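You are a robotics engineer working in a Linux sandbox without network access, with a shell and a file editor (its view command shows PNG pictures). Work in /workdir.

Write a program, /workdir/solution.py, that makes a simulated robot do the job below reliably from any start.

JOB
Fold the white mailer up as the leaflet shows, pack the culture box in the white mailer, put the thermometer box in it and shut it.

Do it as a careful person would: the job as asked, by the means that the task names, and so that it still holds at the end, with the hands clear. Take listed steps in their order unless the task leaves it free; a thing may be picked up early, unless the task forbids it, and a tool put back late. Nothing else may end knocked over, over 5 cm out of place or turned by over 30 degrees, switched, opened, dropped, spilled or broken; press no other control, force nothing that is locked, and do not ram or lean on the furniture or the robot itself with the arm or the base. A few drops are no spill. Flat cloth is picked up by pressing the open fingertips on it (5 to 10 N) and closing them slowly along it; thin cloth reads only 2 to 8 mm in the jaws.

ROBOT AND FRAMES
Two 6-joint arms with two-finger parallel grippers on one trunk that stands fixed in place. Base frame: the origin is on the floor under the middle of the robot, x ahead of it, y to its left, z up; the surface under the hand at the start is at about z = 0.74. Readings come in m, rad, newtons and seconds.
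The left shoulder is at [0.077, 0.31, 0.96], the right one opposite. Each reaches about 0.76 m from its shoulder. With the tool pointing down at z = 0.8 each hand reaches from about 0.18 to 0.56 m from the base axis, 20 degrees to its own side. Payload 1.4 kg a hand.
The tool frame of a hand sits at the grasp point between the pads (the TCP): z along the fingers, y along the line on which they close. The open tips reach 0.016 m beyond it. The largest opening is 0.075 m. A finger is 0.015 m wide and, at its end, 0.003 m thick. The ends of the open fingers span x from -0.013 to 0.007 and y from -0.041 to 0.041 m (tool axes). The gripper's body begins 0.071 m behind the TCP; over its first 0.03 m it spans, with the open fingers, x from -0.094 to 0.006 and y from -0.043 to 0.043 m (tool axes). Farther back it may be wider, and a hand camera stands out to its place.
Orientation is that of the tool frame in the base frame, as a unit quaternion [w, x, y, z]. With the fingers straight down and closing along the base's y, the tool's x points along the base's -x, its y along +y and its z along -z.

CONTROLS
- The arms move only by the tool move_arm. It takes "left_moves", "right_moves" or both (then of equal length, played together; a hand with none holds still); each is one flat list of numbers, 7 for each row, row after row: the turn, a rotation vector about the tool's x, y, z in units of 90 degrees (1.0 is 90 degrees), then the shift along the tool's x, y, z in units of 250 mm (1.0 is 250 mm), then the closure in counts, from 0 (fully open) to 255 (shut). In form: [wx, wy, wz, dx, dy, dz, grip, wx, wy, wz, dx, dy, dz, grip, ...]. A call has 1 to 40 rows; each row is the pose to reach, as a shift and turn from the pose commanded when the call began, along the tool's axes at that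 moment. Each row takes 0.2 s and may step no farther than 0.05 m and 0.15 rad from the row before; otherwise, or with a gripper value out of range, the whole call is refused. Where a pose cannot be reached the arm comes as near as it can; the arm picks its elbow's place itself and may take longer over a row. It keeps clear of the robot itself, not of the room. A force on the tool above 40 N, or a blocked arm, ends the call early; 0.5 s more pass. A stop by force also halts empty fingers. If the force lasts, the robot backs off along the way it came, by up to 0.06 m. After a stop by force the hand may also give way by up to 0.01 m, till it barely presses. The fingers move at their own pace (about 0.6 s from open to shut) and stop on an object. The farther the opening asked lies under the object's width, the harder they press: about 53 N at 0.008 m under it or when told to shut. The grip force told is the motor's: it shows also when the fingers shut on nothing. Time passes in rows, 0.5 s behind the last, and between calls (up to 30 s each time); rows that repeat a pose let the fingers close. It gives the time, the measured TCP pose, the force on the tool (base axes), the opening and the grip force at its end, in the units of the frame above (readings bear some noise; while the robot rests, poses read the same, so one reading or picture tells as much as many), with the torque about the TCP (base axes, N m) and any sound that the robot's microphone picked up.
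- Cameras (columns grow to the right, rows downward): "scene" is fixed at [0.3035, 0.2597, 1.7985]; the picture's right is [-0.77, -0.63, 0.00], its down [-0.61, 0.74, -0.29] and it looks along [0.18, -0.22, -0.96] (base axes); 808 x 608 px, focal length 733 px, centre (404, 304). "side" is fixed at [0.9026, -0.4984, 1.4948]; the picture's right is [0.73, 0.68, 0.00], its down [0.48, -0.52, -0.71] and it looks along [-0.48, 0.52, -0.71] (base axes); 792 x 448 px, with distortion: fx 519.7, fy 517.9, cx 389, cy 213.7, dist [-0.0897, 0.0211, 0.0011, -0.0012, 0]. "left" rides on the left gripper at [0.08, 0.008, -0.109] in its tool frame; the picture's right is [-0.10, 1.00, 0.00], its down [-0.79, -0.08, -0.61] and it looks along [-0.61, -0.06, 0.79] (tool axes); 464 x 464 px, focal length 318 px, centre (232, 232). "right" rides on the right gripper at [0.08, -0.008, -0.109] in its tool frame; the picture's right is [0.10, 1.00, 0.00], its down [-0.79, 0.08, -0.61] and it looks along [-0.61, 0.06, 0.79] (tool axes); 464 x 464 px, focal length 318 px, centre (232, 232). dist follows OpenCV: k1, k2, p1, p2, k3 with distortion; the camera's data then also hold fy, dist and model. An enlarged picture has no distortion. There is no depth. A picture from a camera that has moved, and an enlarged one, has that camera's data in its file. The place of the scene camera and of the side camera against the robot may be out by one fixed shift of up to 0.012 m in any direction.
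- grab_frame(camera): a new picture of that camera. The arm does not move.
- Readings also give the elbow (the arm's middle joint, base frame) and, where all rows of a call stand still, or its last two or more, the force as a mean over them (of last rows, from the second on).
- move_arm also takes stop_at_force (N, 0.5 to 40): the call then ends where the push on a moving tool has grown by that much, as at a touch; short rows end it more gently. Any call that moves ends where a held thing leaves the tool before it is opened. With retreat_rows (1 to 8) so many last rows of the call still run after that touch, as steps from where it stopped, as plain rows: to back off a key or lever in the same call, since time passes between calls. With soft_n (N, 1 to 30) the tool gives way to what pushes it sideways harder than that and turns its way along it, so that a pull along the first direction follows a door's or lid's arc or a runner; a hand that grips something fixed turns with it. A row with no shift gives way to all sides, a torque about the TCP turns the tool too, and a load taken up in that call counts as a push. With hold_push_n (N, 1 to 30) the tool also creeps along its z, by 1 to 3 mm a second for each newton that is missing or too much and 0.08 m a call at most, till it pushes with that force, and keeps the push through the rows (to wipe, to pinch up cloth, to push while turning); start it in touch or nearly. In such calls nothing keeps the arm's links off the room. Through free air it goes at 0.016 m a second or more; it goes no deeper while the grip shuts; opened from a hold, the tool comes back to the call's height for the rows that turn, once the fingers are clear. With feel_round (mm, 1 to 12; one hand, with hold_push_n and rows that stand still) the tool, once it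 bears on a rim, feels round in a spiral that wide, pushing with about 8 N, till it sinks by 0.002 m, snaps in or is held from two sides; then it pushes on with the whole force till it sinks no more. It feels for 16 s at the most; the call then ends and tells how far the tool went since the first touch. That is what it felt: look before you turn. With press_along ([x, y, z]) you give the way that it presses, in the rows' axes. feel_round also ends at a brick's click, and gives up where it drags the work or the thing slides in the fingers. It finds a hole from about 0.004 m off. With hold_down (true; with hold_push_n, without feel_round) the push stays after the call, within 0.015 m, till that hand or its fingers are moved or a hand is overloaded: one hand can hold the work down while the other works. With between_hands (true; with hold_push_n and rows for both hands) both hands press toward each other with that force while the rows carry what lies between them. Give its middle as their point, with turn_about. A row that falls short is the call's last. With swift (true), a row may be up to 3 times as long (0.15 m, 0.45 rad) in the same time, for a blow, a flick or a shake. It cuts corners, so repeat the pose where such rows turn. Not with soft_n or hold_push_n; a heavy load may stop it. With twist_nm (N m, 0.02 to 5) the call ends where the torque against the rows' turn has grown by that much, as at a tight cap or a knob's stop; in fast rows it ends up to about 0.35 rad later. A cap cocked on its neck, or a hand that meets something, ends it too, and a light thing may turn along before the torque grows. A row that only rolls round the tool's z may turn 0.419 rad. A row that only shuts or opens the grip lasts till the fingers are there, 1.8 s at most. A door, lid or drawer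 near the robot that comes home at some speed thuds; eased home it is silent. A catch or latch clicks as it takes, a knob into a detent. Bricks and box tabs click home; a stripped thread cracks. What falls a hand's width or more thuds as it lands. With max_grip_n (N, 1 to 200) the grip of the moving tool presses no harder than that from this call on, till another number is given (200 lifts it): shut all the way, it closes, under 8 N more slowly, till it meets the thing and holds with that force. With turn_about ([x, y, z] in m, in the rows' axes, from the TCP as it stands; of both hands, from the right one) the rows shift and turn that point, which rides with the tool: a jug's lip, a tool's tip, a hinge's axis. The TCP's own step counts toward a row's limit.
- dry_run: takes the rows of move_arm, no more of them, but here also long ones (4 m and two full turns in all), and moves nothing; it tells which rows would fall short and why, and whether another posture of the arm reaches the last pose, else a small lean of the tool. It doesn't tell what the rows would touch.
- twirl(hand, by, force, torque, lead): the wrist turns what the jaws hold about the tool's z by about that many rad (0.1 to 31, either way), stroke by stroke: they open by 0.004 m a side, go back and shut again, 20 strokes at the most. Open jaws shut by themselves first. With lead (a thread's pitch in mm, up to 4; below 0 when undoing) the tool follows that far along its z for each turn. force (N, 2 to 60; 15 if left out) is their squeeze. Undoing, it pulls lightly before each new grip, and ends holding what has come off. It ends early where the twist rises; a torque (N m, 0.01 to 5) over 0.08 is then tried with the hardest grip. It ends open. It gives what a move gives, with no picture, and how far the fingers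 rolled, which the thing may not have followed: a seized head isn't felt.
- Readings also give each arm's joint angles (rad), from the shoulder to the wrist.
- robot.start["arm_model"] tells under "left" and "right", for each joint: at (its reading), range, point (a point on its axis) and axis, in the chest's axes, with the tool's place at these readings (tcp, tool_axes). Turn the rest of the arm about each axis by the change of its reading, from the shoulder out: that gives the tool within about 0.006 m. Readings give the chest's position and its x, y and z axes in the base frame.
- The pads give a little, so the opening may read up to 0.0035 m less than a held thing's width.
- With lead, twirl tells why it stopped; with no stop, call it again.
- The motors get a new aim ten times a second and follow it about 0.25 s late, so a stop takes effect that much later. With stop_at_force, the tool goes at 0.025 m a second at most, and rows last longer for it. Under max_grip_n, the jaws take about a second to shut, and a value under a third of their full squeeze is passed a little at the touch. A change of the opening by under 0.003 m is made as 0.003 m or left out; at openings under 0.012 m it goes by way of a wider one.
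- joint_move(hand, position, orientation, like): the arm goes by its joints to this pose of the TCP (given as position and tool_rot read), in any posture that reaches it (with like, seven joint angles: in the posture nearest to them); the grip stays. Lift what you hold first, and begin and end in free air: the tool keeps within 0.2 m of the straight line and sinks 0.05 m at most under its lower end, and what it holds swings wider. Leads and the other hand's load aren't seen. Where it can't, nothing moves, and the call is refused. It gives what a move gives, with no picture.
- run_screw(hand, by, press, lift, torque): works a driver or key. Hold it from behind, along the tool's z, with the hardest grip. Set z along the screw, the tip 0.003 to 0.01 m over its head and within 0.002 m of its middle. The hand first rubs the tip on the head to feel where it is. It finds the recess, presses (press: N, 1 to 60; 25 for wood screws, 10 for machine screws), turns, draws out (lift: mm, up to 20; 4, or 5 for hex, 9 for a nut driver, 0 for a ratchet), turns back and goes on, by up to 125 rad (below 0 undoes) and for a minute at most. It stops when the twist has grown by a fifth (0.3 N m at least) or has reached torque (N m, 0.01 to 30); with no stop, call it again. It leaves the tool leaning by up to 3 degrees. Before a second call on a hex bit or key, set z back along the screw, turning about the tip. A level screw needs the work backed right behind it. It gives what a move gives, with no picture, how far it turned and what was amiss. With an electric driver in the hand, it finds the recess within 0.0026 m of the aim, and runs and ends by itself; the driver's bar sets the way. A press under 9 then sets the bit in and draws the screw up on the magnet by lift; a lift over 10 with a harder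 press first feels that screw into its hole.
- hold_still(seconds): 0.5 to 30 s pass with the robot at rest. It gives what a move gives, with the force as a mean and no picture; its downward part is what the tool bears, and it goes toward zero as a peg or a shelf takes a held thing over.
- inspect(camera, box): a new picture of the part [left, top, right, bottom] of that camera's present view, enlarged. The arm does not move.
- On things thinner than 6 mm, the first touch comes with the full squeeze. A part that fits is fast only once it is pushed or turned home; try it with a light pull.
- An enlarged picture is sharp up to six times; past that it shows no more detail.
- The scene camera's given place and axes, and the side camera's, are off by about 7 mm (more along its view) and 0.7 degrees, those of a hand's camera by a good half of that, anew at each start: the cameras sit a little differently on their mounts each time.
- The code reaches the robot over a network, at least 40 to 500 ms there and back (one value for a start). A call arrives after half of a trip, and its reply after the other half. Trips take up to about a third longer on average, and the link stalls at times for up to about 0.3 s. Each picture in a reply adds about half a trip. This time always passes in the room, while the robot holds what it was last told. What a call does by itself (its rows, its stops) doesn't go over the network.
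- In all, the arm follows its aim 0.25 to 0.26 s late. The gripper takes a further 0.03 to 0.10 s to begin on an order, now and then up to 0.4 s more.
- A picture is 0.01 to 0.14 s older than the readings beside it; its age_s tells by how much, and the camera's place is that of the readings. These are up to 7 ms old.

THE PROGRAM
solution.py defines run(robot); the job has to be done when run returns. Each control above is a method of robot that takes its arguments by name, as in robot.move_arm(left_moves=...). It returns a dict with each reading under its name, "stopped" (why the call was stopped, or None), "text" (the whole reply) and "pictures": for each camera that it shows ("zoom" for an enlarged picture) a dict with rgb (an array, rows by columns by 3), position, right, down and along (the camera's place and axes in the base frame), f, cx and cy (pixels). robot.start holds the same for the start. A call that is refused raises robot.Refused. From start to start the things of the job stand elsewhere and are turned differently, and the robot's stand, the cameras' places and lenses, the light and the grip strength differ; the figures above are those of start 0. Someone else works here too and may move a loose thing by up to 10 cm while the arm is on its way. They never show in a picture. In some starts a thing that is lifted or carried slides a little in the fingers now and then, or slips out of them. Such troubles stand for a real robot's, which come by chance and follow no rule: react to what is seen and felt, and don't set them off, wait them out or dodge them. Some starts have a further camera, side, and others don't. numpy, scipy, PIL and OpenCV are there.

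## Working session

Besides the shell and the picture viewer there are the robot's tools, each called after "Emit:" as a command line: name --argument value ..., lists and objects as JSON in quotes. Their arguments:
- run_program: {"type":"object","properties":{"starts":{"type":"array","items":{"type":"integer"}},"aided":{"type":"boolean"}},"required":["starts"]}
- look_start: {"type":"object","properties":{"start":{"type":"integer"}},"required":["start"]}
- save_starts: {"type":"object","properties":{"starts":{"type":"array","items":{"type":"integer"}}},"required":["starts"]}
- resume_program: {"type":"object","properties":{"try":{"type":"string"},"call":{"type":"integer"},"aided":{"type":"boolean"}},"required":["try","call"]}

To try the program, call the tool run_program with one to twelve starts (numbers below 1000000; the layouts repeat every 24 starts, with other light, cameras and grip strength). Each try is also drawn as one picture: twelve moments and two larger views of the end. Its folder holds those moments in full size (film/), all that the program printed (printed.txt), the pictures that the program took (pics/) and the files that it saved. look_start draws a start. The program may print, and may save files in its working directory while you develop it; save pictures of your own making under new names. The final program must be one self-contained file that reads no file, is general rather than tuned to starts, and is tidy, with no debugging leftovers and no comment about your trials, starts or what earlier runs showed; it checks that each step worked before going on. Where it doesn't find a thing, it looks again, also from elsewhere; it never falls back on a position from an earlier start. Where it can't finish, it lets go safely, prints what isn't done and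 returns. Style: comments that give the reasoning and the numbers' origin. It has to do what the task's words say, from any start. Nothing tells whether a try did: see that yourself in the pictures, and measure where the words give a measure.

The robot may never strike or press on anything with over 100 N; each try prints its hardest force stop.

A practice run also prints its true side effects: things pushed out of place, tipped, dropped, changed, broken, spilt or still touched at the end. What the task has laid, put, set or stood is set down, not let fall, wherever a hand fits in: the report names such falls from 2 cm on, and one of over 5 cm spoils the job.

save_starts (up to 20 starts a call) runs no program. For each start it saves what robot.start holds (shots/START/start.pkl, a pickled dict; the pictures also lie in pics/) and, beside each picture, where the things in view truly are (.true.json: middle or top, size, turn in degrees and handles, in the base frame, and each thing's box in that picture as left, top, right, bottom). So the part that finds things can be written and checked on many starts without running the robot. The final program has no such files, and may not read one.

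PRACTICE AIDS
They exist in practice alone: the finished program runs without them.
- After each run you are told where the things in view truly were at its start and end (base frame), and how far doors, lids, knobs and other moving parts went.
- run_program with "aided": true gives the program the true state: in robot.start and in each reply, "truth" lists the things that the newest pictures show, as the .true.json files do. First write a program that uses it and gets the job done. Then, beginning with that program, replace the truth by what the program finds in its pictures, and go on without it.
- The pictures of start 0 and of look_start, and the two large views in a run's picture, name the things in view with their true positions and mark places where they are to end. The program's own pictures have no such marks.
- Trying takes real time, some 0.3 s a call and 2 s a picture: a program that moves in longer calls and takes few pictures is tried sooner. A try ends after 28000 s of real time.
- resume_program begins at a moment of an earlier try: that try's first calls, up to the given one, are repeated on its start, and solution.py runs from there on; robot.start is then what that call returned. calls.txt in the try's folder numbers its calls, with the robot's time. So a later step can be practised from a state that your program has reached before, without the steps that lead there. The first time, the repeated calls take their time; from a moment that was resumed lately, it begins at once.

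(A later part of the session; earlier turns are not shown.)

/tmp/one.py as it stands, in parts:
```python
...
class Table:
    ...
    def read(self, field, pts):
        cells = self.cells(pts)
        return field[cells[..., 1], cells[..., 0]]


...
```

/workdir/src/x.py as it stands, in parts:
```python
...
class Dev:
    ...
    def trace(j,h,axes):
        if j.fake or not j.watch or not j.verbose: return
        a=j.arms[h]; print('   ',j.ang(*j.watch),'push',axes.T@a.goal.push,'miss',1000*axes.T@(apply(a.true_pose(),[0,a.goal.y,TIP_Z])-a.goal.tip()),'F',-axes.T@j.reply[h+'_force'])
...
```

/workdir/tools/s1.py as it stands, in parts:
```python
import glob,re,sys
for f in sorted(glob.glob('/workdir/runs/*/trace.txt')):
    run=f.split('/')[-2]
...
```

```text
truly, at the start (base frame, m): white mailer middle [0.481, 0.062, 0.741], turned 1.0 degrees; culture box middle [0.312, 0.394, 0.749], turned 41.0 degrees; white mailer inside top [0.481, 0.066, 0.743], turned 1.0 degrees; thermometer box middle [0.354, -0.412, 0.749], turned 160.0 degrees; white mailer left back ear middle [0.352, 0.151, 0.741], turned to 0.0 degrees (shut 90.0, open 0.0); white mailer left lid wing middle [0.362, 0.245, 0.741], turned to 0.0 degrees (shut 90.0, open 0.0); white mailer left front ear middle [0.355, -0.032, 0.741], turned to -0.0 degrees (shut 90.0, open 0.0); white mailer left outer wall middle [0.346, 0.059, 0.741], turned to 0.0 degrees (shut 90.0, open 0.0); white mailer back wall middle [0.479, 0.155, 0.741], turned to -0.0 degrees (shut 90.0, open 0.0); white mailer left wall top middle [0.311, 0.059, 0.741], turned to 0.0 degrees (shut 90.0, open 0.0); white mailer lid middle [0.478, 0.246, 0.741], turned to -0.0 degrees (shut 90.0, open 0.0); white mailer left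 inner wall middle [0.277, 0.058, 0.741], turned to 0.0 degrees (shut 90.0, open 0.0); white mailer tuck flap middle [0.476, 0.334, 0.741], turned to -0.0 degrees (shut 90.0, open 0.0); white mailer front wall middle [0.483, -0.031, 0.741], turned to 0.0 degrees (shut 90.0, open 0.0); white mailer right lid wing middle [0.593, 0.249, 0.741], turned to 0.0 degrees (shut 90.0, open 0.0); white mailer right back ear middle [0.607, 0.156, 0.741], turned to 0.0 degrees (shut 90.0, open 0.0)
truly, at the end (base frame, m): white mailer middle [0.399, -0.004, 0.741], turned -94.0 degrees; culture box middle [0.428, 0.026, 0.752], turned -93.0 degrees; white mailer inside top [0.403, -0.004, 0.743], turned -94.0 degrees; thermometer box middle [0.381, -0.013, 0.752], turned -93.0 degrees
truly, parts that move: white mailer left back ear turns from 90 (shut) to 0 (open) degrees: 0 at the start, -45 to 167.2 on the way, 89.6 at the end; white mailer left lid wing turns from 90 (shut) to 0 (open) degrees: 0 at the start, -0.1 to 172 on the way, 92.8 at the end; white mailer left front ear turns from 90 (shut) to 0 (open) degrees: -0 at the start, -78.2 to 165.5 on the way, 89.5 at the end; white mailer left outer wall turns from 90 (shut) to 0 (open) degrees: 0 at the start, -0.1 to 90.5 on the way, 89.6 at the end; white mailer back wall turns from 90 (shut) to 0 (open) degrees: -0 at the start, -0 to 152.2 on the way, 90.7 at the end; white mailer left wall top turns from 90 (shut) to 0 (open) degrees: 0 at the start, -0.3 to 99.1 on the way, 80.5 at the end; white mailer lid turns from 90 (shut) to 0 (open) degrees: -0 at the start, -3 to 91.5 on the way, 91.5 at the end; white mailer left inner wall turns from 90 (shut) to 0 (open) degrees: 0 at the start, -0.2 to 108.3 on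 the way, 98.7 at the end
tu left 296 1.00 at 0.301,0.395,42 M[-162.3  334.5]
  box 2 therm right 368 1.00 at 0.344,-0.411,160 M[-134.2 -472.6]
  box 3 cultu left 268 1.00 at 0.362,0.415,42 M[-101.4  353.4]
  box 4 cultu left 304 1.00 at 0.363,0.415,42 M[-99.6 353. ]
  box 5 cultu left 296 1.00 at 0.317,0.438,151 M[-145.6  377.6]
  push l k43 195/4 -> 0.345,-0.076,-22.3 err -23,-4,-3.1
  push l k91 195/3 -> 0.389,-0.116,-43.2 err -18,6,8.4
  push r k56 130/3 -> 0.431,-0.043,-60.7 err 5,-6,0.9
  push r k53 32/2 -> 0.455,-0.023,-64.2 err 8,-1,0.2
  push r k27 160/2 -> 0.389,0.002,-91.6 err 1,-8,-1.5
look 6 c138 | 0.99 moved 0,0,0.0 
checkpoint laid call 138 t 284.8
look 7 c151 | 0.99 moved -0,1,0.1 front=18
look 8 c182 | 0.99 moved 0,1,0.2 front=89 feR=-40 feL=-40
look 9 c196 | 0.99 moved 1,1,-0.1 wR=20
look 10 c219 | 0.98 moved -0,0,0.3 back=33
look 11 c247 | 0.97 moved 0,-0,-0.0 front=85 back=89 beR=-20 wR=18 beL=-21
checkpoint walls call 247 t 501.6
look 12 c301 | 0.97 moved 0,-0,-0.0 front=89 back=76 feR=73 beR=89 wR=22
look 13 c355 | 0.95 moved -1,-1,0.0 back=72 feL=91 beL=91
checkpoint ears call 355 t 690.1
look 14 c368 | 0.95 moved 2,0,0.2 iR=10 feR=85
call 405 TEXT ['heard: click, click']
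look 15 c416 | 0.89 moved -0,1,0.2 back=88 wR=-2
look 16 c429 | 0.90 moved -3,-0,-0.1 iL=13
call 458 TEXT ['heard: click, click']
look 17 c469 | 0.86 moved 0,1,-0.4 
checkpoint sides call 469 t 898.4
  box 18 cultu left 304 1.00 at 0.317,0.438,151 M[-433.7  -85.5]
look 21 c483 | 0.80 moved -0,-0,-0.1 
look 22 c488 | 0.75 moved 1,0,0.2 
look 23 c500 | 0.86 moved -1,1,-0.4 
  box 24 cultu right 296 1.00 at 0.423,0.039,89 M[-36.7  28.8]
checkpoint cult call 504 t 956.0
  box 25 therm right 356 1.00 at 0.343,-0.412,160 M[415.7 -39.5]
look 28 c518 | 0.85 moved 0,-1,0.1 
look 29 c523 | 0.85 moved 0,0,0.1 
look 30 c534 | 0.83 moved 1,-2,-1.1 
  box 31 therm left 376 1.00 at 0.374,-0.010,88 M[ 12.5 -15.9]
checkpoint therm call 538 t 1012.1
look 32 c542 | 0.83 moved -0,-0,-0.1 
  box 33 cultu right 304 1.00 at 0.422,0.037,88 M[-36.7  30.3]
  box 34 therm left 368 1.00 at 0.374,-0.010,88 M[ 12.5 -15.6]
tuck 107 r [ -5.6  20.8 171.4] miss [ 2.4  0.5 -5.7] F [0.8 0.1 5.4] w 0.0 38.6
look 35 c574 | 0.77 moved 3,0,-1.4 
look 36 c605 | 0.80 moved 0,-1,0.2 lid=-4 wR=93
look 37 c636 | 0.78 moved 0,-2,-0.1 wL=93
checkpoint flaps call 636 t 1185.1
pressed r [  4.4 -45.7  62.3] miss [ 9.4 -4.1 -1.9] F [ 1.6 -1.9 19.2] w 74.7 0.1
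look 38 c667 | 0.88 moved 0,0,0.1 lid=91 tuck=90
checkpoint shut call 668 t 1247.3

start 1005: the program ran to its end; ended at 1586 s after 715 calls; force stops 0; side effects: none; picture: runs/111_start1005/film.png
truly, at the start (base frame, m): white mailer middle [0.403, 0.062, 0.741], turned -66.0 degrees; culture box middle [0.306, 0.362, 0.749], turned 92.0 degrees; white mailer inside top [0.407, 0.064, 0.743], turned -66.0 degrees; thermometer box middle [0.288, -0.207, 0.749], turned -53.0 degrees; white mailer front wall middle [0.318, 0.025, 0.741], turned to 0.0 degrees (shut 90.0, open 0.0); white mailer right front ear middle [0.371, -0.091, 0.741], turned to -0.0 degrees (shut 90.0, open 0.0); white mailer right outer wall middle [0.458, -0.061, 0.741], turned to 0.0 degrees (shut 90.0, open 0.0); white mailer left front ear middle [0.268, 0.142, 0.741], turned to -0.0 degrees (shut 90.0, open 0.0); white mailer right wall top middle [0.472, -0.093, 0.741], turned to 0.0 degrees (shut 90.0, open 0.0); white mailer right inner wall middle [0.486, -0.124, 0.741], turned to 0.0 degrees (shut 90.0, open 0.0); white mailer left outer wall middle [0.348, 0.186, 0.741], turned to 0.0 degrees (shut 90.0, open 0.0); white mailer back wall middle [0.488, 0.1, 0.741], turned to -0.0 degrees (shut 90.0, open 0.0); white mailer right back ear middle [0.538, -0.017, 0.741], turned to 0.0 degrees (shut 90.0, open 0.0); white mailer left wall top middle [0.334, 0.218, 0.741], turned to 0.0 degrees (shut 90.0, open 0.0); white mailer left inner wall middle [0.321, 0.249, 0.741], turned to 0.0 degrees (shut 90.0, open 0.0); white mailer left back ear middle [0.435, 0.216, 0.741], turned to 0.0 degrees (shut 90.0, open 0.0)
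truly, at the end (base frame, m): white mailer middle [0.386, -0.007, 0.741], turned -92.0 degrees; culture box middle [0.414, 0.025, 0.752], turned 87.0 degrees; white mailer inside top [0.39, -0.007, 0.743], turned -92.0 degrees; thermometer box middle [0.369, -0.017, 0.752], turned 88.0 degrees
truly, parts that move: white mailer front wall turns from 90 (shut) to 0 (open) degrees: 0 at the start, 0 to 161.3 on the way, 89.3 at the end; white mailer right front ear turns from 90 (shut) to 0 (open) degrees: -0 at the start, -78.6 to 165.1 on the way, 89.6 at the end; white mailer right outer wall turns from 90 (shut) to 0 (open) degrees: 0 at the start, 0 to 90.5 on the way, 89.6 at the end; white mailer left front ear turns from 90 (shut) to 0 (open) degrees: -0 at the start, -78.6 to 164.4 on the way, 89.6 at the end; white mailer right wall top turns from 90 (shut) to 0 (open) degrees: 0 at the start, -0.4 to 98.2 on the way, 80.2 at the end; white mailer right inner wall turns from 90 (shut) to 0 (open) degrees: 0 at the start, 0 to 108.9 on the way, 99 at the end; white mailer left outer wall turns from 90 (shut) to 0 (open) degrees: 0 at the start, -0.1 to 90.5 on the way, 89.6 at the end; white mailer back wall turns from 90 (shut) to 0 (open) degrees: -0 at the start, -0 to 152.1 on the way, 90.8 at the end
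 -213.3]
  box 6 therm right 368 1.00 at 0.382,-0.397,0 M[ 409.2 -209.4]
  push r k10 195/3 -> 0.400,0.188,-96.8 err 12,1,-0.8
  push l k84 160/2 -> 0.349,0.037,-96.0 err -3,5,-3.6
  push l k71 32/2 -> 0.353,0.008,-93.8 err -0,1,-0.3
look 7 c126 | 0.99 moved 0,-0,0.0 
checkpoint laid call 126 t 314.8
look 8 c140 | 0.99 moved -1,2,0.2 front=18
look 9 c168 | 0.97 moved 3,3,0.7 front=92 feR=-41 feL=-41
look 10 c181 | 0.97 moved 1,-0,-0.5 wR=9
While lifting the lid: the wing's crease has not broken
look 11 c189 | 0.97 moved 0,-0,0.0 
look 12 c204 | 0.97 moved 1,1,-0.1 wR=25
look 13 c229 | 0.95 moved 1,2,0.3 back=34
look 14 c257 | 0.93 moved 0,-0,-0.0 back=90 beR=-20 wR=22 beL=-23
checkpoint walls call 257 t 615.8
look 15 c269 | 0.95 moved 1,-2,-0.5 
look 16 c323 | 0.95 moved 0,1,0.2 back=77 feR=74 beR=93 wR=26
look 17 c378 | 0.94 moved -1,-0,-0.1 back=74 feL=93 beL=94
checkpoint ears call 378 t 868.4
look 18 c393 | 0.95 moved 2,0,0.1 iR=14 feR=85
call 431 TEXT ['heard: click, click']
look 19 c442 | 0.90 moved -0,2,0.4 back=88 wR=-0
look 20 c455 | 0.90 moved -2,0,-0.1 iL=12
call 484 TEXT ['heard: click, click']
look 21 c495 | 0.84 moved 1,0,-0.3 
checkpoint sides call 495 t 1119.3
  box 22 cultu left 304 1.00 at 0.477,0.498,151 M[-499.4   81.4]
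look 25 c510 | 0.80 moved -0,-0,-0.0 
look 26 c515 | 0.80 moved 0,0,0.0 
look 27 c527 | 0.85 moved 0,1,-0.1 
  box 28 cultu right 304 1.00 at 0.420,0.035,90 M[-36.9  27.8]
checkpoint cult call 531 t 1195.6
  box 29 therm right 344 1.00 at 0.379,-0.398,0 M[396.8  -9.5]
  box 30 therm held 169 0.80 slid [ 14.6  -0.4 -13.3] tilt -2
  box 31 therm right 268 1.00 at 0.375,-0.235,90 M[233.4 -15.5]
  box 32 therm right 372 1.00 at 0.374,-0.235,90 M[233.6 -16. ]
look 35 c561 | 0.83 moved 0,0,0.1 
look 36 c566 | 0.82 moved 0,0,0.1 
look 37 c578 | 0.82 moved 1,-3,-1.0 
  box 38 therm left 376 1.00 at 0.372,-0.017,89 M[ 14.5 -17.2]
checkpoint therm call 582 t 1297.2
look 39 c586 | 0.82 moved -0,-0,-0.1 
  box 40 cultu right 296 1.00 at 0.420,0.034,88 M[-37.4  29. ]
  box 41 therm left 376 1.00 at 0.373,-0.016,89 M[ 14.3 -16.7]
tuck 118 r [ -3.7  25.2 165.1] miss [ 4.3  2.3 -3.6] F [ 0.6 -1.2  6.7] w 0.0 40.0
look 42 c618 | 0.77 moved 5,-0,-1.2 
look 43 c649 | 0.81 moved -0,1,0.5 lid=-4 wR=94
look 44 c683 | 0.79 moved -1,-1,-0.2 wL=93
checkpoint flaps call 683 t 1509.1
pressed r [  4.1 -43.9  61.9] miss [ 9.1 -2.3 -2.3] F [ 2.9 -1.8 21. ] w 74.4 0.1
look 45 c714 | 0.87 moved 1,0,-0.2 lid=91 tuck=89
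checkpoint shut call 715 t 1585.6

start 1006: the program ran to its end; ended at 1214 s after 675 calls; force stops 0; side effects: none; picture: runs/111_start1006/film.png
truly, at the start (base frame, m): white mailer middle [0.394, -0.002, 0.741], turned -117.0 degrees; culture box middle [0.4, 0.35, 0.749], turned 159.0 degrees; white mailer inside top [0.398, -0.004, 0.743], turned -117.0 degrees; thermometer box middle [0.444, -0.373, 0.749], turned -31.0 degrees; white mailer left front ear middle [0.369, 0.153, 0.741], turned to -0.0 degrees (shut 90.0, open 0.0); white mailer left outer wall middle [0.455, 0.119, 0.741], turned to 0.0 degrees (shut 90.0, open 0.0); white mailer left wall top middle [0.471, 0.15, 0.741], turned to 0.0 degrees (shut 90.0, open 0.0); white mailer left inner wall middle [0.486, 0.181, 0.741], turned to 0.0 degrees (shut 90.0, open 0.0); white mailer front wall middle [0.311, 0.04, 0.741], turned to 0.0 degrees (shut 90.0, open 0.0); white mailer right wall top middle [0.318, -0.154, 0.741], turned to 0.0 degrees (shut 90.0, open 0.0); white mailer right inner wall middle [0.303, -0.184, 0.741], turned to 0.0 degrees (shut 90.0, open 0.0); white mailer right outer wall middle [0.334, -0.123, 0.741], turned to 0.0 degrees (shut 90.0, open 0.0); white mailer right front ear middle [0.255, -0.075, 0.741], turned to -0.0 degrees (shut 90.0, open 0.0); white mailer right back ear middle [0.419, -0.157, 0.741], turned to 0.0 degrees (shut 90.0, open 0.0); white mailer left back ear middle [0.533, 0.071, 0.741], turned to 0.0 degrees (shut 90.0, open 0.0); white mailer back wall middle [0.478, -0.044, 0.741], turned to -0.0 degrees (shut 90.0, open 0.0)
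truly, at the end (base frame, m): white mailer middle [0.385, 0.003, 0.741], turned -90.0 degrees; culture box middle [0.412, 0.035, 0.752], turned 90.0 degrees; white mailer inside top [0.389, 0.003, 0.743], turned -90.0 degrees; thermometer box middle [0.369, -0.007, 0.752], turned 90.0 degrees
truly, parts that move: white mailer left front ear turns from 90 (shut) to 0 (open) degrees: -0 at the start, -76.5 to 165.3 on the way, 89.5 at the end; white mailer left outer wall turns from 90 (shut) to 0 (open) degrees: 0 at the start, -0.1 to 90.5 on the way, 89.6 at the end; white mailer left wall top turns from 90 (shut) to 0 (open) degrees: 0 at the start, -0.3 to 99.7 on the way, 80.6 at the end; white mailer left inner wall turns from 90 (shut) to 0 (open) degrees: 0 at the start, 0 to 108.6 on the way, 98.6 at the end; white mailer front wall turns from 90 (shut) to 0 (open) degrees: 0 at the start, 0 to 160.7 on the way, 89.5 at the end; white mailer right wall top turns from 90 (shut) to 0 (open) degrees: 0 at the start, -0.3 to 99.2 on the way, 80.5 at the end; white mailer right inner wall turns from 90 (shut) to 0 (open) degrees: 0 at the start, 0 to 110.4 on the way, 98.7 at the end; white mailer right outer wall turns from 90 (shut) to 0 (open) degrees: 0 at the start, 0 to 90.4 on the way, 89.6 at the end
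m right 360 1.00 at 0.453,-0.373,150 M[306.4 212.1]
  box 3 cultu left 304 1.00 at 0.405,0.347,159 M[-316.2 -152.2]
  box 4 cultu left 288 1.00 at 0.400,0.420,180 M[-379.6 -189.7]
  box 5 therm right 292 1.00 at 0.448,-0.374,150 M[309.5 208.4]
  box 6 therm right 368 1.00 at 0.458,-0.396,29 M[324.3 227.5]
  push l k69 160/2 -> 0.372,-0.097,-96.3 err 14,-1,-2.6
  push r k34 130/2 -> 0.368,0.015,-86.2 err -11,-7,4.6
  push l k63 45/2 -> 0.390,0.017,-93.2 err -0,-1,-0.4
look 7 c125 | 0.99 moved 0,0,0.0 
checkpoint laid call 125 t 252.5
look 8 c138 | 1.00 moved 0,1,0.2 front=18
look 9 c171 | 0.98 moved 2,6,2.4 front=88 feR=-38 feL=-38
look 10 c186 | 0.99 moved 1,0,-0.4 wR=19
look 11 c209 | 0.97 moved 1,1,0.2 back=33
look 12 c238 | 0.95 moved 0,0,-0.0 front=85 back=89 beR=-20 wR=18 beL=-19
checkpoint walls call 238 t 467.9
look 13 c292 | 0.97 moved -0,0,0.2 front=88 back=76 feR=73 beR=88 wR=21 beL=-22
look 14 c347 | 0.96 moved 0,0,-0.1 back=72 feL=91 beL=90
checkpoint ears call 347 t 653.1
look 15 c360 | 0.96 moved 3,-0,0.1 iR=13 feR=85
call 396 TEXT ['heard: click, click']
look 16 c407 | 0.90 moved 0,2,0.7 back=88 wR=-1
look 17 c419 | 0.90 moved -1,1,0.6 
look 18 c432 | 0.91 moved -4,0,-0.2 iL=12
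call 454 STOPPED row 3 (left hand): the held thing left the tool
call 462 TEXT ['heard: click, click']
look 19 c475 | 0.86 moved 0,1,-0.2 
checkpoint sides call 475 t 878.2
  box 20 cultu left 304 1.00 at 0.398,0.420,-180 M[-415.6   11.1]
look 23 c489 | 0.80 moved 0,0,0.0 
look 24 c494 | 0.76 moved -0,0,-0.1 
look 25 c506 | 0.86 moved 0,0,-0.0 
  box 26 cultu right 296 1.00 at 0.417,0.041,91 M[-36.5  28.2]
checkpoint cult call 510 t 933.8
  box 27 therm right 320 1.00 at 0.458,-0.397,29 M[401.8  67.8]
look 30 c524 | 0.84 moved 0,-0,0.0 
look 31 c529 | 0.85 moved 0,0,0.0 
look 32 c539 | 0.83 moved 0,-2,-0.5 
  box 33 therm left 376 1.00 at 0.372,-0.009,90 M[ 13.  -14.5]
checkpoint therm call 543 t 984.6
look 34 c547 | 0.83 moved -0,-0,-0.1 
  box 35 cultu right 304 1.00 at 0.414,0.039,90 M[-35.2  28.2]
  box 36 therm left 368 1.00 at 0.372,-0.009,90 M[ 12.7 -14.1]
tuck 110 r [ -6.5  22.9 169.8] miss [ 1.5  1.4 -2.6] F [-0.9 -1.2  5.4] w 0.0 38.1
look 37 c579 | 0.75 moved 3,4,-0.2 wR=1
look 38 c610 | 0.75 moved -0,2,0.6 wR=93
look 39 c643 | 0.76 moved 0,1,-0.2 lid=-5 wL=92
checkpoint flaps call 643 t 1153.4
pressed r [  1.5 -41.1  63. ] miss [ 6.5  0.5 -1.2] F [ 1.9 -1.7 19.9] w 74.8 0.1
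look 40 c674 | 0.86 moved 1,0,0.0 lid=90 tuck=93
checkpoint shut call 675 t 1213.6

start 1007: the program ran to its end; ended at 1512 s after 718 calls; force stops 0; side effects: none; picture: runs/111_start1007/film.png
truly, at the start (base frame, m): white mailer middle [0.371, -0.031, 0.741], turned -113.0 degrees; culture box middle [0.494, 0.303, 0.749], turned -91.0 degrees; white mailer inside top [0.375, -0.032, 0.743], turned -113.0 degrees; thermometer box middle [0.483, -0.301, 0.749], turned 144.0 degrees; white mailer left front ear middle [0.335, 0.122, 0.741], turned to -0.0 degrees (shut 90.0, open 0.0); white mailer front wall middle [0.285, 0.005, 0.741], turned to 0.0 degrees (shut 90.0, open 0.0); white mailer left outer wall middle [0.423, 0.094, 0.741], turned to 0.0 degrees (shut 90.0, open 0.0); white mailer left wall top middle [0.436, 0.126, 0.741], turned to 0.0 degrees (shut 90.0, open 0.0); white mailer left inner wall middle [0.449, 0.158, 0.741], turned to 0.0 degrees (shut 90.0, open 0.0); white mailer left back ear middle [0.505, 0.052, 0.741], turned to 0.0 degrees (shut 90.0, open 0.0); white mailer back wall middle [0.457, -0.067, 0.741], turned to -0.0 degrees (shut 90.0, open 0.0); white mailer right front ear middle [0.237, -0.113, 0.741], turned to -0.0 degrees (shut 90.0, open 0.0); white mailer right outer wall middle [0.319, -0.155, 0.741], turned to 0.0 degrees (shut 90.0, open 0.0); white mailer left lid wing middle [0.587, 0.005, 0.741], turned to 0.0 degrees (shut 90.0, open 0.0); white mailer right wall top middle [0.306, -0.188, 0.741], turned to 0.0 degrees (shut 90.0, open 0.0); white mailer right back ear middle [0.407, -0.184, 0.741], turned to 0.0 degrees (shut 90.0, open 0.0)
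truly, at the end (base frame, m): white mailer middle [0.39, -0.006, 0.741], turned -90.0 degrees; culture box middle [0.419, 0.027, 0.752], turned 89.0 degrees; white mailer inside top [0.394, -0.006, 0.743], turned -90.0 degrees; thermometer box middle [0.372, -0.017, 0.752], turned -90.0 degrees
truly, parts that move: white mailer left front ear turns from 90 (shut) to 0 (open) degrees: -0 at the start, -76.7 to 167.4 on the way, 89.7 at the end; white mailer front wall turns from 90 (shut) to 0 (open) degrees: 0 at the start, 0 to 160.8 on the way, 89.4 at the end; white mailer left outer wall turns from 90 (shut) to 0 (open) degrees: 0 at the start, 0 to 90.5 on the way, 89.6 at the end; white mailer left wall top turns from 90 (shut) to 0 (open) degrees: 0 at the start, -0.3 to 99 on the way, 81.4 at the end; white mailer left inner wall turns from 90 (shut) to 0 (open) degrees: 0 at the start, 0 to 107.1 on the way, 97.8 at the end; white mailer left back ear turns from 90 (shut) to 0 (open) degrees: 0 at the start, -46.1 to 166.8 on the way, 89.6 at the end; white mailer back wall turns from 90 (shut) to 0 (open) degrees: -0 at the start, -0 to 152.5 on the way, 90.7 at the end; white mailer right front ear turns from 90 (shut) to 0 (open) degrees: -0 at the start, -76.7 to 162.5 on the way, 89.6 at the end
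0 1.00 at 0.488,0.298,89 M[-356.9  -13.2]
  box 4 cultu left 304 1.00 at 0.515,0.340,-180 M[-406.1   -4.5]
  box 5 therm right 280 1.00 at 0.474,-0.308,144 M[206.3 209.2]
  box 6 therm right 360 1.00 at 0.479,-0.400,28 M[289.9 249.7]
  push l k62 82/2 -> 0.356,-0.095,-100.6 err 2,2,0.7
  push r k33 130/1 -> 0.371,-0.012,-84.4 err -18,-9,3.5
  push l k65 32/1 -> 0.384,-0.003,-90.0 err 2,-1,-0.6
look 7 c126 | 0.99 moved -0,-0,0.0 
checkpoint laid call 126 t 295.2
look 8 c141 | 0.99 moved -1,2,0.1 front=18
look 9 c175 | 0.95 moved 1,1,0.3 front=90 feR=-40 feL=-39
look 10 c190 | 0.95 moved 1,0,-0.0 wR=18
look 11 c214 | 0.93 moved 0,0,0.0 back=33
look 12 c242 | 0.92 moved 0,0,-0.1 back=90 beR=-21 wR=17 beL=-23
checkpoint walls call 242 t 550.7
look 13 c298 | 0.94 moved 1,-1,0.2 front=90 back=77 feR=73 beR=94 wR=20
look 14 c354 | 0.93 moved -1,-1,0.0 back=74 feL=94 beL=94
checkpoint ears call 354 t 773.0
look 15 c367 | 0.93 moved 3,-0,0.2 iR=14 feR=86
call 406 TEXT ['heard: click, click']
look 16 c417 | 0.89 moved -0,-0,0.3 back=88 wR=-3
look 17 c432 | 0.89 moved -3,0,-0.1 iL=13
call 462 TEXT ['heard: click, click']
look 18 c473 | 0.81 moved 2,0,-0.7 
checkpoint sides call 473 t 1017.9
  box 19 cultu left 136 1.00 at 0.460,0.350,179 M[-355.8   78.3]
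  box 20 cultu left 296 1.00 at 0.460,0.351,178 M[-357.2   78. ]
  box 21 cultu left 304 1.00 at 0.461,0.351,179 M[-357.2   79. ]
look 24 c494 | 0.74 moved 0,-0,-0.0 
look 25 c499 | 0.75 moved 0,-0,-0.0 
look 26 c511 | 0.81 moved 0,0,-0.1 
  box 27 cultu right 296 1.00 at 0.413,0.031,90 M[-37.6  30.4]
checkpoint cult call 515 t 1101.9
  box 28 therm right 312 1.00 at 0.478,-0.400,29 M[393.7  95.6]
look 31 c530 | 0.77 moved -0,0,0.1 
look 32 c535 | 0.75 moved 0,-1,-0.0 
look 33 c547 | 0.80 moved 1,-2,-0.4 
  box 34 therm left 376 1.00 at 0.365,-0.020,90 M[ 13.  -15.6]
checkpoint therm call 551 t 1169.7
look 35 c555 | 0.81 moved -0,0,-0.1 
  box 36 cultu right 296 1.00 at 0.411,0.031,89 M[-37.7  30.9]
  box 37 therm left 360 1.00 at 0.364,-0.019,90 M[ 12.2 -16.2]
tuck 111 r [ -6.5  22.3 169.1] miss [ 1.5  0.9 -3.5] F [ 0.3 -0.9  6.8] w 0.0 40.8
look 38 c589 | 0.75 moved 1,1,-1.1 
look 39 c622 | 0.78 moved 1,-1,0.5 lid=-4 wR=92
look 40 c656 | 0.76 moved 1,-3,0.9 lid=1 wL=30
look 41 c685 | 0.75 moved 1,0,-0.2 lid=-2 wL=94
checkpoint flaps call 685 t 1437.1
pressed r [  2.7 -44.7  62.3] miss [ 7.7 -3.  -2. ] F [ 2.7 -1.9 18.6] w 74.4 0.0
look 42 c717 | 0.86 moved 1,-0,-0.5 lid=92 tuck=87
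checkpoint shut call 718 t 1512.0
```

```bash
cd /workdir; cat > tools/ends.py <<'E'
"""python tools/ends.py RUN: last true angles (dev runs) and a montage of the ends in v/a.png"""
import sys,glob,re,os,cv2,numpy as np
ims=[]
for d in sorted(glob.glob(f'/workdir/runs/{sys.argv[1]}_*')):
    if os.path.exists(d+'/trace.txt'):
        A={}
        for l in open(d+'/trace.txt'): A.update(re.findall(r'(\w+)=(-?\d+)',l.split('|')[-1]))
        print(d[-9:],' '.join(f'{k}={v}' for k,v in sorted(A.items()) if k not in('X','Y','yaw')))
    else: print(d[-9:],open(d+'/printed.txt').read().strip().replace('\n',' / ')[:600])
E
python tools/ends.py 111; ls runs/111_start1000/film; python -c "
import cv2; print(cv2.imread('/workdir/runs/111_start1000/film.png').shape)"; grep -E "^(19[1-9]|20[0-3]) " runs/111_start1001/trace.txt | cut -c1-200; echo; grep -E "^(41[89]|42[0-4]) " runs/111_start1003/trace.txt | cut -c1-220; grep -E "^(39[6-9]|40[0-2]) " runs/111_start1003/trace.txt | cut -c1-220
```

```text
start1000 back=91 beL=90 beR=90 feL=90 feR=90 front=90 iL=100 iR=100 lid=91 oL=90 oR=89 tL=80 tR=80 tilt=0 tuck=89 wL=94 wR=93
start1001 back=91 beL=90 beR=89 feL=90 feR=90 front=90 iL=100 iR=100 lid=91 oL=90 oR=90 tL=80 tR=80 tilt=0 tuck=88 wL=94 wR=94
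start1002 back=91 beL=91 beR=90 feL=90 feR=91 front=89 iL=98 iR=99 lid=91 oL=89 oR=90 tL=81 tR=81 tilt=0 tuck=89 wL=94 wR=94
start1003 back=90 beL=90 beR=90 feL=90 feR=90 front=89 iL=100 iR=100 lid=91 oL=89 oR=90 tL=80 tR=80 tilt=1 tuck=89 wL=93 wR=93
start1004 back=91 beL=90 beR=89 feL=90 feR=90 front=89 iL=100 iR=100 lid=91 oL=89 oR=89 tL=80 tR=81 tilt=0 tuck=89 wL=93 wR=93
start1005 back=90 beL=90 beR=89 feL=90 feR=90 front=90 iL=100 iR=100 lid=91 oL=89 oR=90 tL=81 tR=80 tilt=0 tuck=89 wL=94 wR=94
start1006 back=91 beL=90 beR=90 feL=90 feR=90 front=90 iL=99 iR=100 lid=91 oL=90 oR=90 tL=80 tR=80 tilt=0 tuck=89 wL=93 wR=93
start1007 back=90 beL=90 beR=91 feL=90 feR=90 front=91 iL=98 iR=99 lid=91 oL=90 oR=90 tL=81 tR=80 tilt=0 tuck=88 wL=94 wR=94
00_0s.png
01_74s.png
02_118s.png
03_231s.png
04_387s.png
05_533s.png
06_634s.png
07_819s.png
08_971s.png
09_1101s.png
10_1169s.png
11_1291s.png
(1000, 1280, 3)
191 crack241 r[71,-52,73] m[1,-1,-0] p[0,0,0] F[-2,2,-1] w75/0 | 
192 crack242 r[71,-50,13] m[1,1,0] p[0,0,0] F[1,1,1] w75/0 | 
193 crack243 r[73,-50,4] m[3,1,1] p[0,2,-8] F[1,-4,19] w75/0 | 
194 crack247 r[72,-52,4] m[2,-1,1] p[0,2,-8] F[-0,-6,12] w71/11 | 
195 crack248 r[74,-54,1] m[4,-3,-2] p[-0,4,-22] F[-1,-5,26] w71/10 | 
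196 crack251 r[74,-51,2] m[4,0,-1] p[-0,4,-22] F[-0,-7,27] w70/9 | front=8
197 crack252 r[73,-78,27] m[0,0,0] p[0,0,0] F[0,0,4] w57/7 | front=46 X=401 yaw=-86
199 withdraw21 l[-241,-44,171] m[0,0,1] p[0,0,0] F[-1,2,-0] w75/0 | front=21
200 draw_back199 l[-241,-44,171] m[0,0,1] p[0,0,0] F[-0,2,-0] w75/0 | 
201 park60 l[-571,-161,209] m[-0,0,-1] p[0,0,0] F[3,-2,-2] w75/0 | 
202 withdraw21 r[71,-80,31] m[0,-3,4] p[0,0,0] F[1,-4,2] w72/0 | 
203 draw_back199 r[73,-77,98] m[2,1,1] p[0,0,0] F[-1,4,-1] w72/0 | 

418 fold_side212 l[-69,-21,47] m[2,-3,1] p[1,-0,-2] F[-2,-3,3] w38/1 | iL=29
419 fold_side212 l[-63,-17,41] m[1,1,1] p[0,0,-1] F[-2,-3,3] w45/0 | iL=31 feL=90
420 fold_side212 l[-63,-17,41] m[1,1,1] p[0,1,-1] F[-1,-2,3] w45/1 | 
421 fold_side216 l[-77,-12,19] m[-1,4,4] p[0,0,0] F[-3,-1,3] w27/2 | iL=62 beL=90
422 latch_side232 l[-101,-13,18] m[0,0,0] p[0,0,0] F[-0,-2,4] w9/35 | tL=69 iL=111
423 withdraw21 l[-101,-12,19] m[-0,1,1] p[0,0,0] F[2,1,-1] w29/0 | iL=108
424 draw_back199 l[-100,-41,83] m[0,1,2] p[0,0,0] F[-1,0,-1] w29/0 | 
396 hold_front25 r[91,-66,84] m[2,-2,-1] p[0,0,0] F[-0,3,-1] w36/0 | 
397 hold_front26 r[50,-63,21] m[2,1,-1] p[0,0,0] F[2,-2,1] w36/0 | 
398 hold_front27 r[49,-60,22] m[1,1,0] p[0,0,0] F[1,-3,1] w2/59 | 
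399 hold_front31 r[52,-63,19] m[4,-2,-3] p[0,0,-20] F[3,-3,24] w2/59 | 
400 fold_side192 l[-255,-20,66] m[-0,-5,-1] p[0,0,0] F[-0,0,1] w0/43 | 
401 fold_side193 l[-229,-16,5] m[-3,-1,-1] p[0,0,0] F[-2,1,-2] w0/43 | iL=13
402 fold_side212 l[-221,-16,15] m[-4,1,0] p[0,0,0] F[-4,2,-2] w0/43 | oL=2 tL=3 iL=19
```

```bash
cd /workdir; grep -E "^(61[6-9]|62[0-9]|63[0-2]) " runs/111_start1003/trace.txt | cut -c1-150; echo; grep -E "^(62[7-9]|63[0-9]|64[0-2]) " runs/111_start1007/trace.txt | cut -c1-150; echo;  grep -E "^(61[0-9]|62[0-4]) " runs/111_start1004/trace.txt | cut -c1-150
```

```text
616 fold_wing68 l[-175,81,117] m[-2,-2,-3] p[0,0,0] F[1,-4,0] w75/0 | 
617 fold_wing69 l[-125,81,102] m[0,-1,-1] p[0,0,0] F[-2,3,-1] w75/0 | 
618 fold_wing70 l[-126,79,100] m[1,1,-3] p[-0,-0,0] F[-0,3,-1] w75/0 | 
619 fold_wing70 l[-128,64,103] m[1,-4,-1] p[-0,-2,1] F[-0,3,-2] w75/0 | wL=3
620 fold_wing70 l[-128,55,104] m[0,-4,-0] p[0,-2,1] F[-2,5,-1] w75/0 | wL=7
621 fold_wing70 l[-127,51,105] m[-1,1,0] p[1,-2,1] F[-3,5,-2] w74/0 | wL=10
622 fold_wing70 l[-121,48,108] m[-1,6,2] p[2,-2,1] F[-2,6,0] w74/0 | wL=15
623 fold_wing70 l[-115,40,107] m[-2,4,1] p[3,-2,0] F[-5,6,-1] w74/0 | wL=26
624 fold_wing70 l[-108,41,109] m[-3,9,3] p[4,-2,-0] F[-6,6,-0] w70/0 | 
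625 fold_wing70 l[-107,41,109] m[-2,9,3] p[4,-3,-0] F[-6,6,0] w70/0 | wL=28
626 fold_wing70 l[-101,44,108] m[-4,14,2] p[5,-2,-1] F[-7,7,-0] w67/0 | wL=26
627 fold_wing70 l[-91,49,110] m[-3,18,3] p[5,-1,-0] F[-5,6,-0] w59/0 | lid=10 wL=16
628 fold_wing70 l[-86,51,111] m[-4,17,5] p[4,-1,-0] F[-5,5,-0] w47/0 | 
629 fold_wing70 l[-82,53,109] m[-6,15,4] p[2,-1,-0] F[-4,5,1] w34/0 | wL=18
630 fold_wing70 l[-77,56,109] m[-5,13,3] p[2,-1,-0] F[-3,-0,2] w27/0 | lid=8 wL=20
631 fold_wing70 l[-72,57,105] m[-3,8,0] p[1,-1,-0] F[-2,-1,2] w21/0 | 
632 fold_wing70 l[-72,57,105] m[-3,8,0] p[1,-2,-0] F[-2,-1,2] w21/0 | 

627 hold_front27 r[57,-60,47] m[-1,1,1] p[0,0,0] F[-1,-3,0] w3/59 | yaw=-90
628 hold_front31 r[60,-64,41] m[2,-3,-5] p[0,0,-20] F[0,-3,22] w3/59 | 
629 fold_wing68 l[-175,85,120] m[-2,2,1] p[0,0,0] F[2,-5,1] w75/0 | 
630 fold_wing69 l[-129,82,102] m[-3,-0,-1] p[0,0,0] F[-1,2,-1] w75/0 | 
631 fold_wing70 l[-129,79,104] m[-1,1,1] p[-0,-0,0] F[-1,3,-1] w75/0 | 
632 fold_wing70 l[-129,65,102] m[-0,-4,-1] p[0,-1,-0] F[-2,4,-2] w75/0 | 
633 fold_wing70 l[-128,58,103] m[0,-1,-1] p[1,-1,-0] F[-2,4,-1] w75/0 | wL=6
634 fold_wing70 l[-126,53,104] m[-1,3,-1] p[1,-1,0] F[-3,5,-2] w75/0 | wL=10
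635 fold_wing70 l[-122,50,106] m[-2,8,1] p[2,-2,0] F[-3,6,-1] w75/0 | wL=13
636 fold_wing70 l[-121,47,106] m[-1,5,1] p[2,-3,0] F[-5,6,-0] w74/0 | 
637 fold_wing70 l[-113,34,104] m[-1,-2,-1] p[3,-3,0] F[-5,5,-1] w75/0 | wL=43
638 fold_wing70 l[-107,36,109] m[-1,4,3] p[4,-2,0] F[-6,5,-1] w69/0 | wL=50
639 fold_wing70 l[-99,39,109] m[-2,9,3] p[5,-1,-0] F[-6,6,-0] w65/0 | wL=61
640 fold_wing70 l[-96,45,108] m[-7,14,2] p[6,-0,-1] F[-7,4,-1] w59/0 | wL=53
641 fold_wing70 l[-89,54,108] m[-8,20,2] p[4,0,-1] F[-5,5,-0] w47/0 | wL=32
642 fold_wing70 l[-82,57,107] m[-6,19,1] p[3,-0,-0] F[-5,7,-1] w34/0 | lid=7 wL=30

610 fold_wing68 l[-174,82,118] m[-2,-1,-2] p[0,0,0] F[3,-6,0] w75/0 | 
611 fold_wing69 l[-127,81,101] m[-1,-1,-2] p[0,0,0] F[-1,5,-1] w75/0 | 
612 fold_wing70 l[-127,79,100] m[1,1,-3] p[-0,-0,0] F[-1,4,-2] w75/0 | 
613 fold_wing70 l[-128,65,103] m[1,-4,-1] p[-0,-2,1] F[-1,4,-2] w75/0 | wL=3
614 fold_wing70 l[-128,56,103] m[0,-3,-1] p[0,-2,1] F[-2,6,-1] w74/0 | wL=8
615 fold_wing70 l[-127,51,104] m[-1,1,-1] p[1,-2,1] F[-2,6,-2] w74/0 | front=91 wL=11
616 fold_wing70 l[-122,47,107] m[-2,5,2] p[2,-2,1] F[-4,6,-2] w74/0 | wL=15
617 fold_wing70 l[-116,39,107] m[-4,3,1] p[3,-2,1] F[-6,4,-2] w74/0 | wL=30
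618 fold_wing70 l[-104,34,108] m[1,2,1] p[4,-1,0] F[-5,5,-0] w70/0 | wL=63
619 fold_wing70 l[-92,26,108] m[5,-5,2] p[5,-1,0] F[-4,3,-1] w64/0 | wL=96
620 fold_wing70 l[-85,29,109] m[4,-2,3] p[4,1,0] F[-3,2,0] w60/0 | wL=108
621 fold_wing70 l[-83,34,104] m[-2,-0,-2] p[2,1,-0] F[-4,2,-2] w47/0 | wL=113
622 fold_wing70 l[-80,40,105] m[-4,2,-1] p[1,1,0] F[-3,3,-1] w34/0 | lid=-2 wL=123
623 fold_wing70 l[-75,42,103] m[-3,-2,-2] p[1,1,-0] F[-2,-4,1] w28/1 | wL=132
624 fold_wing70 l[-74,47,104] m[-5,-2,-1] p[1,1,-0] F[-2,-6,1] w20/1 | wL=143
```

```bash
cd /workdir; grep -E "^(20[4-9]|21[0-9]|22[0-2]) " runs/111_start1001/trace.txt | cut -c1-150; grep -h -E "crack252" runs/111*/trace.txt | awk '{print $3,$4,$6,$7,$9,$10}' | grep front; sed -n 196,198p runs/111_start1001/calls.txt
```

```text
204 park60 r[525,-222,211] m[-2,-0,1] p[0,0,0] F[3,1,0] w75/0 | 
211 crack241 r[70,-53,72] m[-0,-2,-1] p[0,0,0] F[0,1,1] w75/0 | 
212 crack242 r[70,-53,11] m[0,-2,-2] p[0,0,0] F[0,0,1] w75/0 | 
213 crack242 r[71,-52,11] m[1,-1,-2] p[0,0,0] F[-1,2,-2] w75/0 | 
214 crack243 r[72,-51,5] m[2,0,2] p[-0,2,-8] F[1,-4,20] w75/0 | 
215 crack247 r[71,-51,4] m[1,-0,1] p[-0,2,-8] F[0,-6,14] w68/0 | 
216 crack248 r[73,-51,1] m[3,-0,-2] p[-0,4,-22] F[-0,-7,26] w64/14 | front=23
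217 crack251 r[73,-50,3] m[3,1,-0] p[-0,4,-22] F[1,-7,26] w63/10 | front=31
218 crack252 r[71,-50,-2] m[1,1,-5] p[-0,4,-22] F[-2,-5,22] w52/8 | front=72 X=404
219 crack257 r[72,-56,84] m[2,-5,1] p[0,0,0] F[-1,2,0] w75/0 | front=36
220 crack259 r[243,-44,168] m[3,1,-2] p[0,0,0] F[-1,-2,0] w75/0 | 
r[74,-54,-2] m[4,-3,-5] F[-3,-4,20] w58/11 front=46 X=401
r[73,-78,27] m[0,0,0] F[0,0,4] w57/7 front=46 X=401
r[71,-50,-2] m[1,1,-5] F[-2,-5,22] w52/8 front=72 X=404
r[72,-49,-5] m[2,2,-8] F[-0,-4,20] w48/0 front=13 
r[72,-54,0] m[2,-3,-3] F[-0,-6,23] w59/14 front=46 
r[74,-55,-2] m[4,-4,-5] F[-3,-4,20] w59/15 front=46 
r[76,-55,-1] m[6,-4,-4] F[-2,-6,21] w59/9 front=46 
r[74,-56,-0] m[4,-5,-3] F[-2,-5,21] w59/13 front=46 
r[75,-55,-2] m[5,-4,-5] F[-2,-5,20] w59/11 front=46 
196 472.8 s move_arm
197 477.7 s move_arm
198 478.9 s move_arm
```

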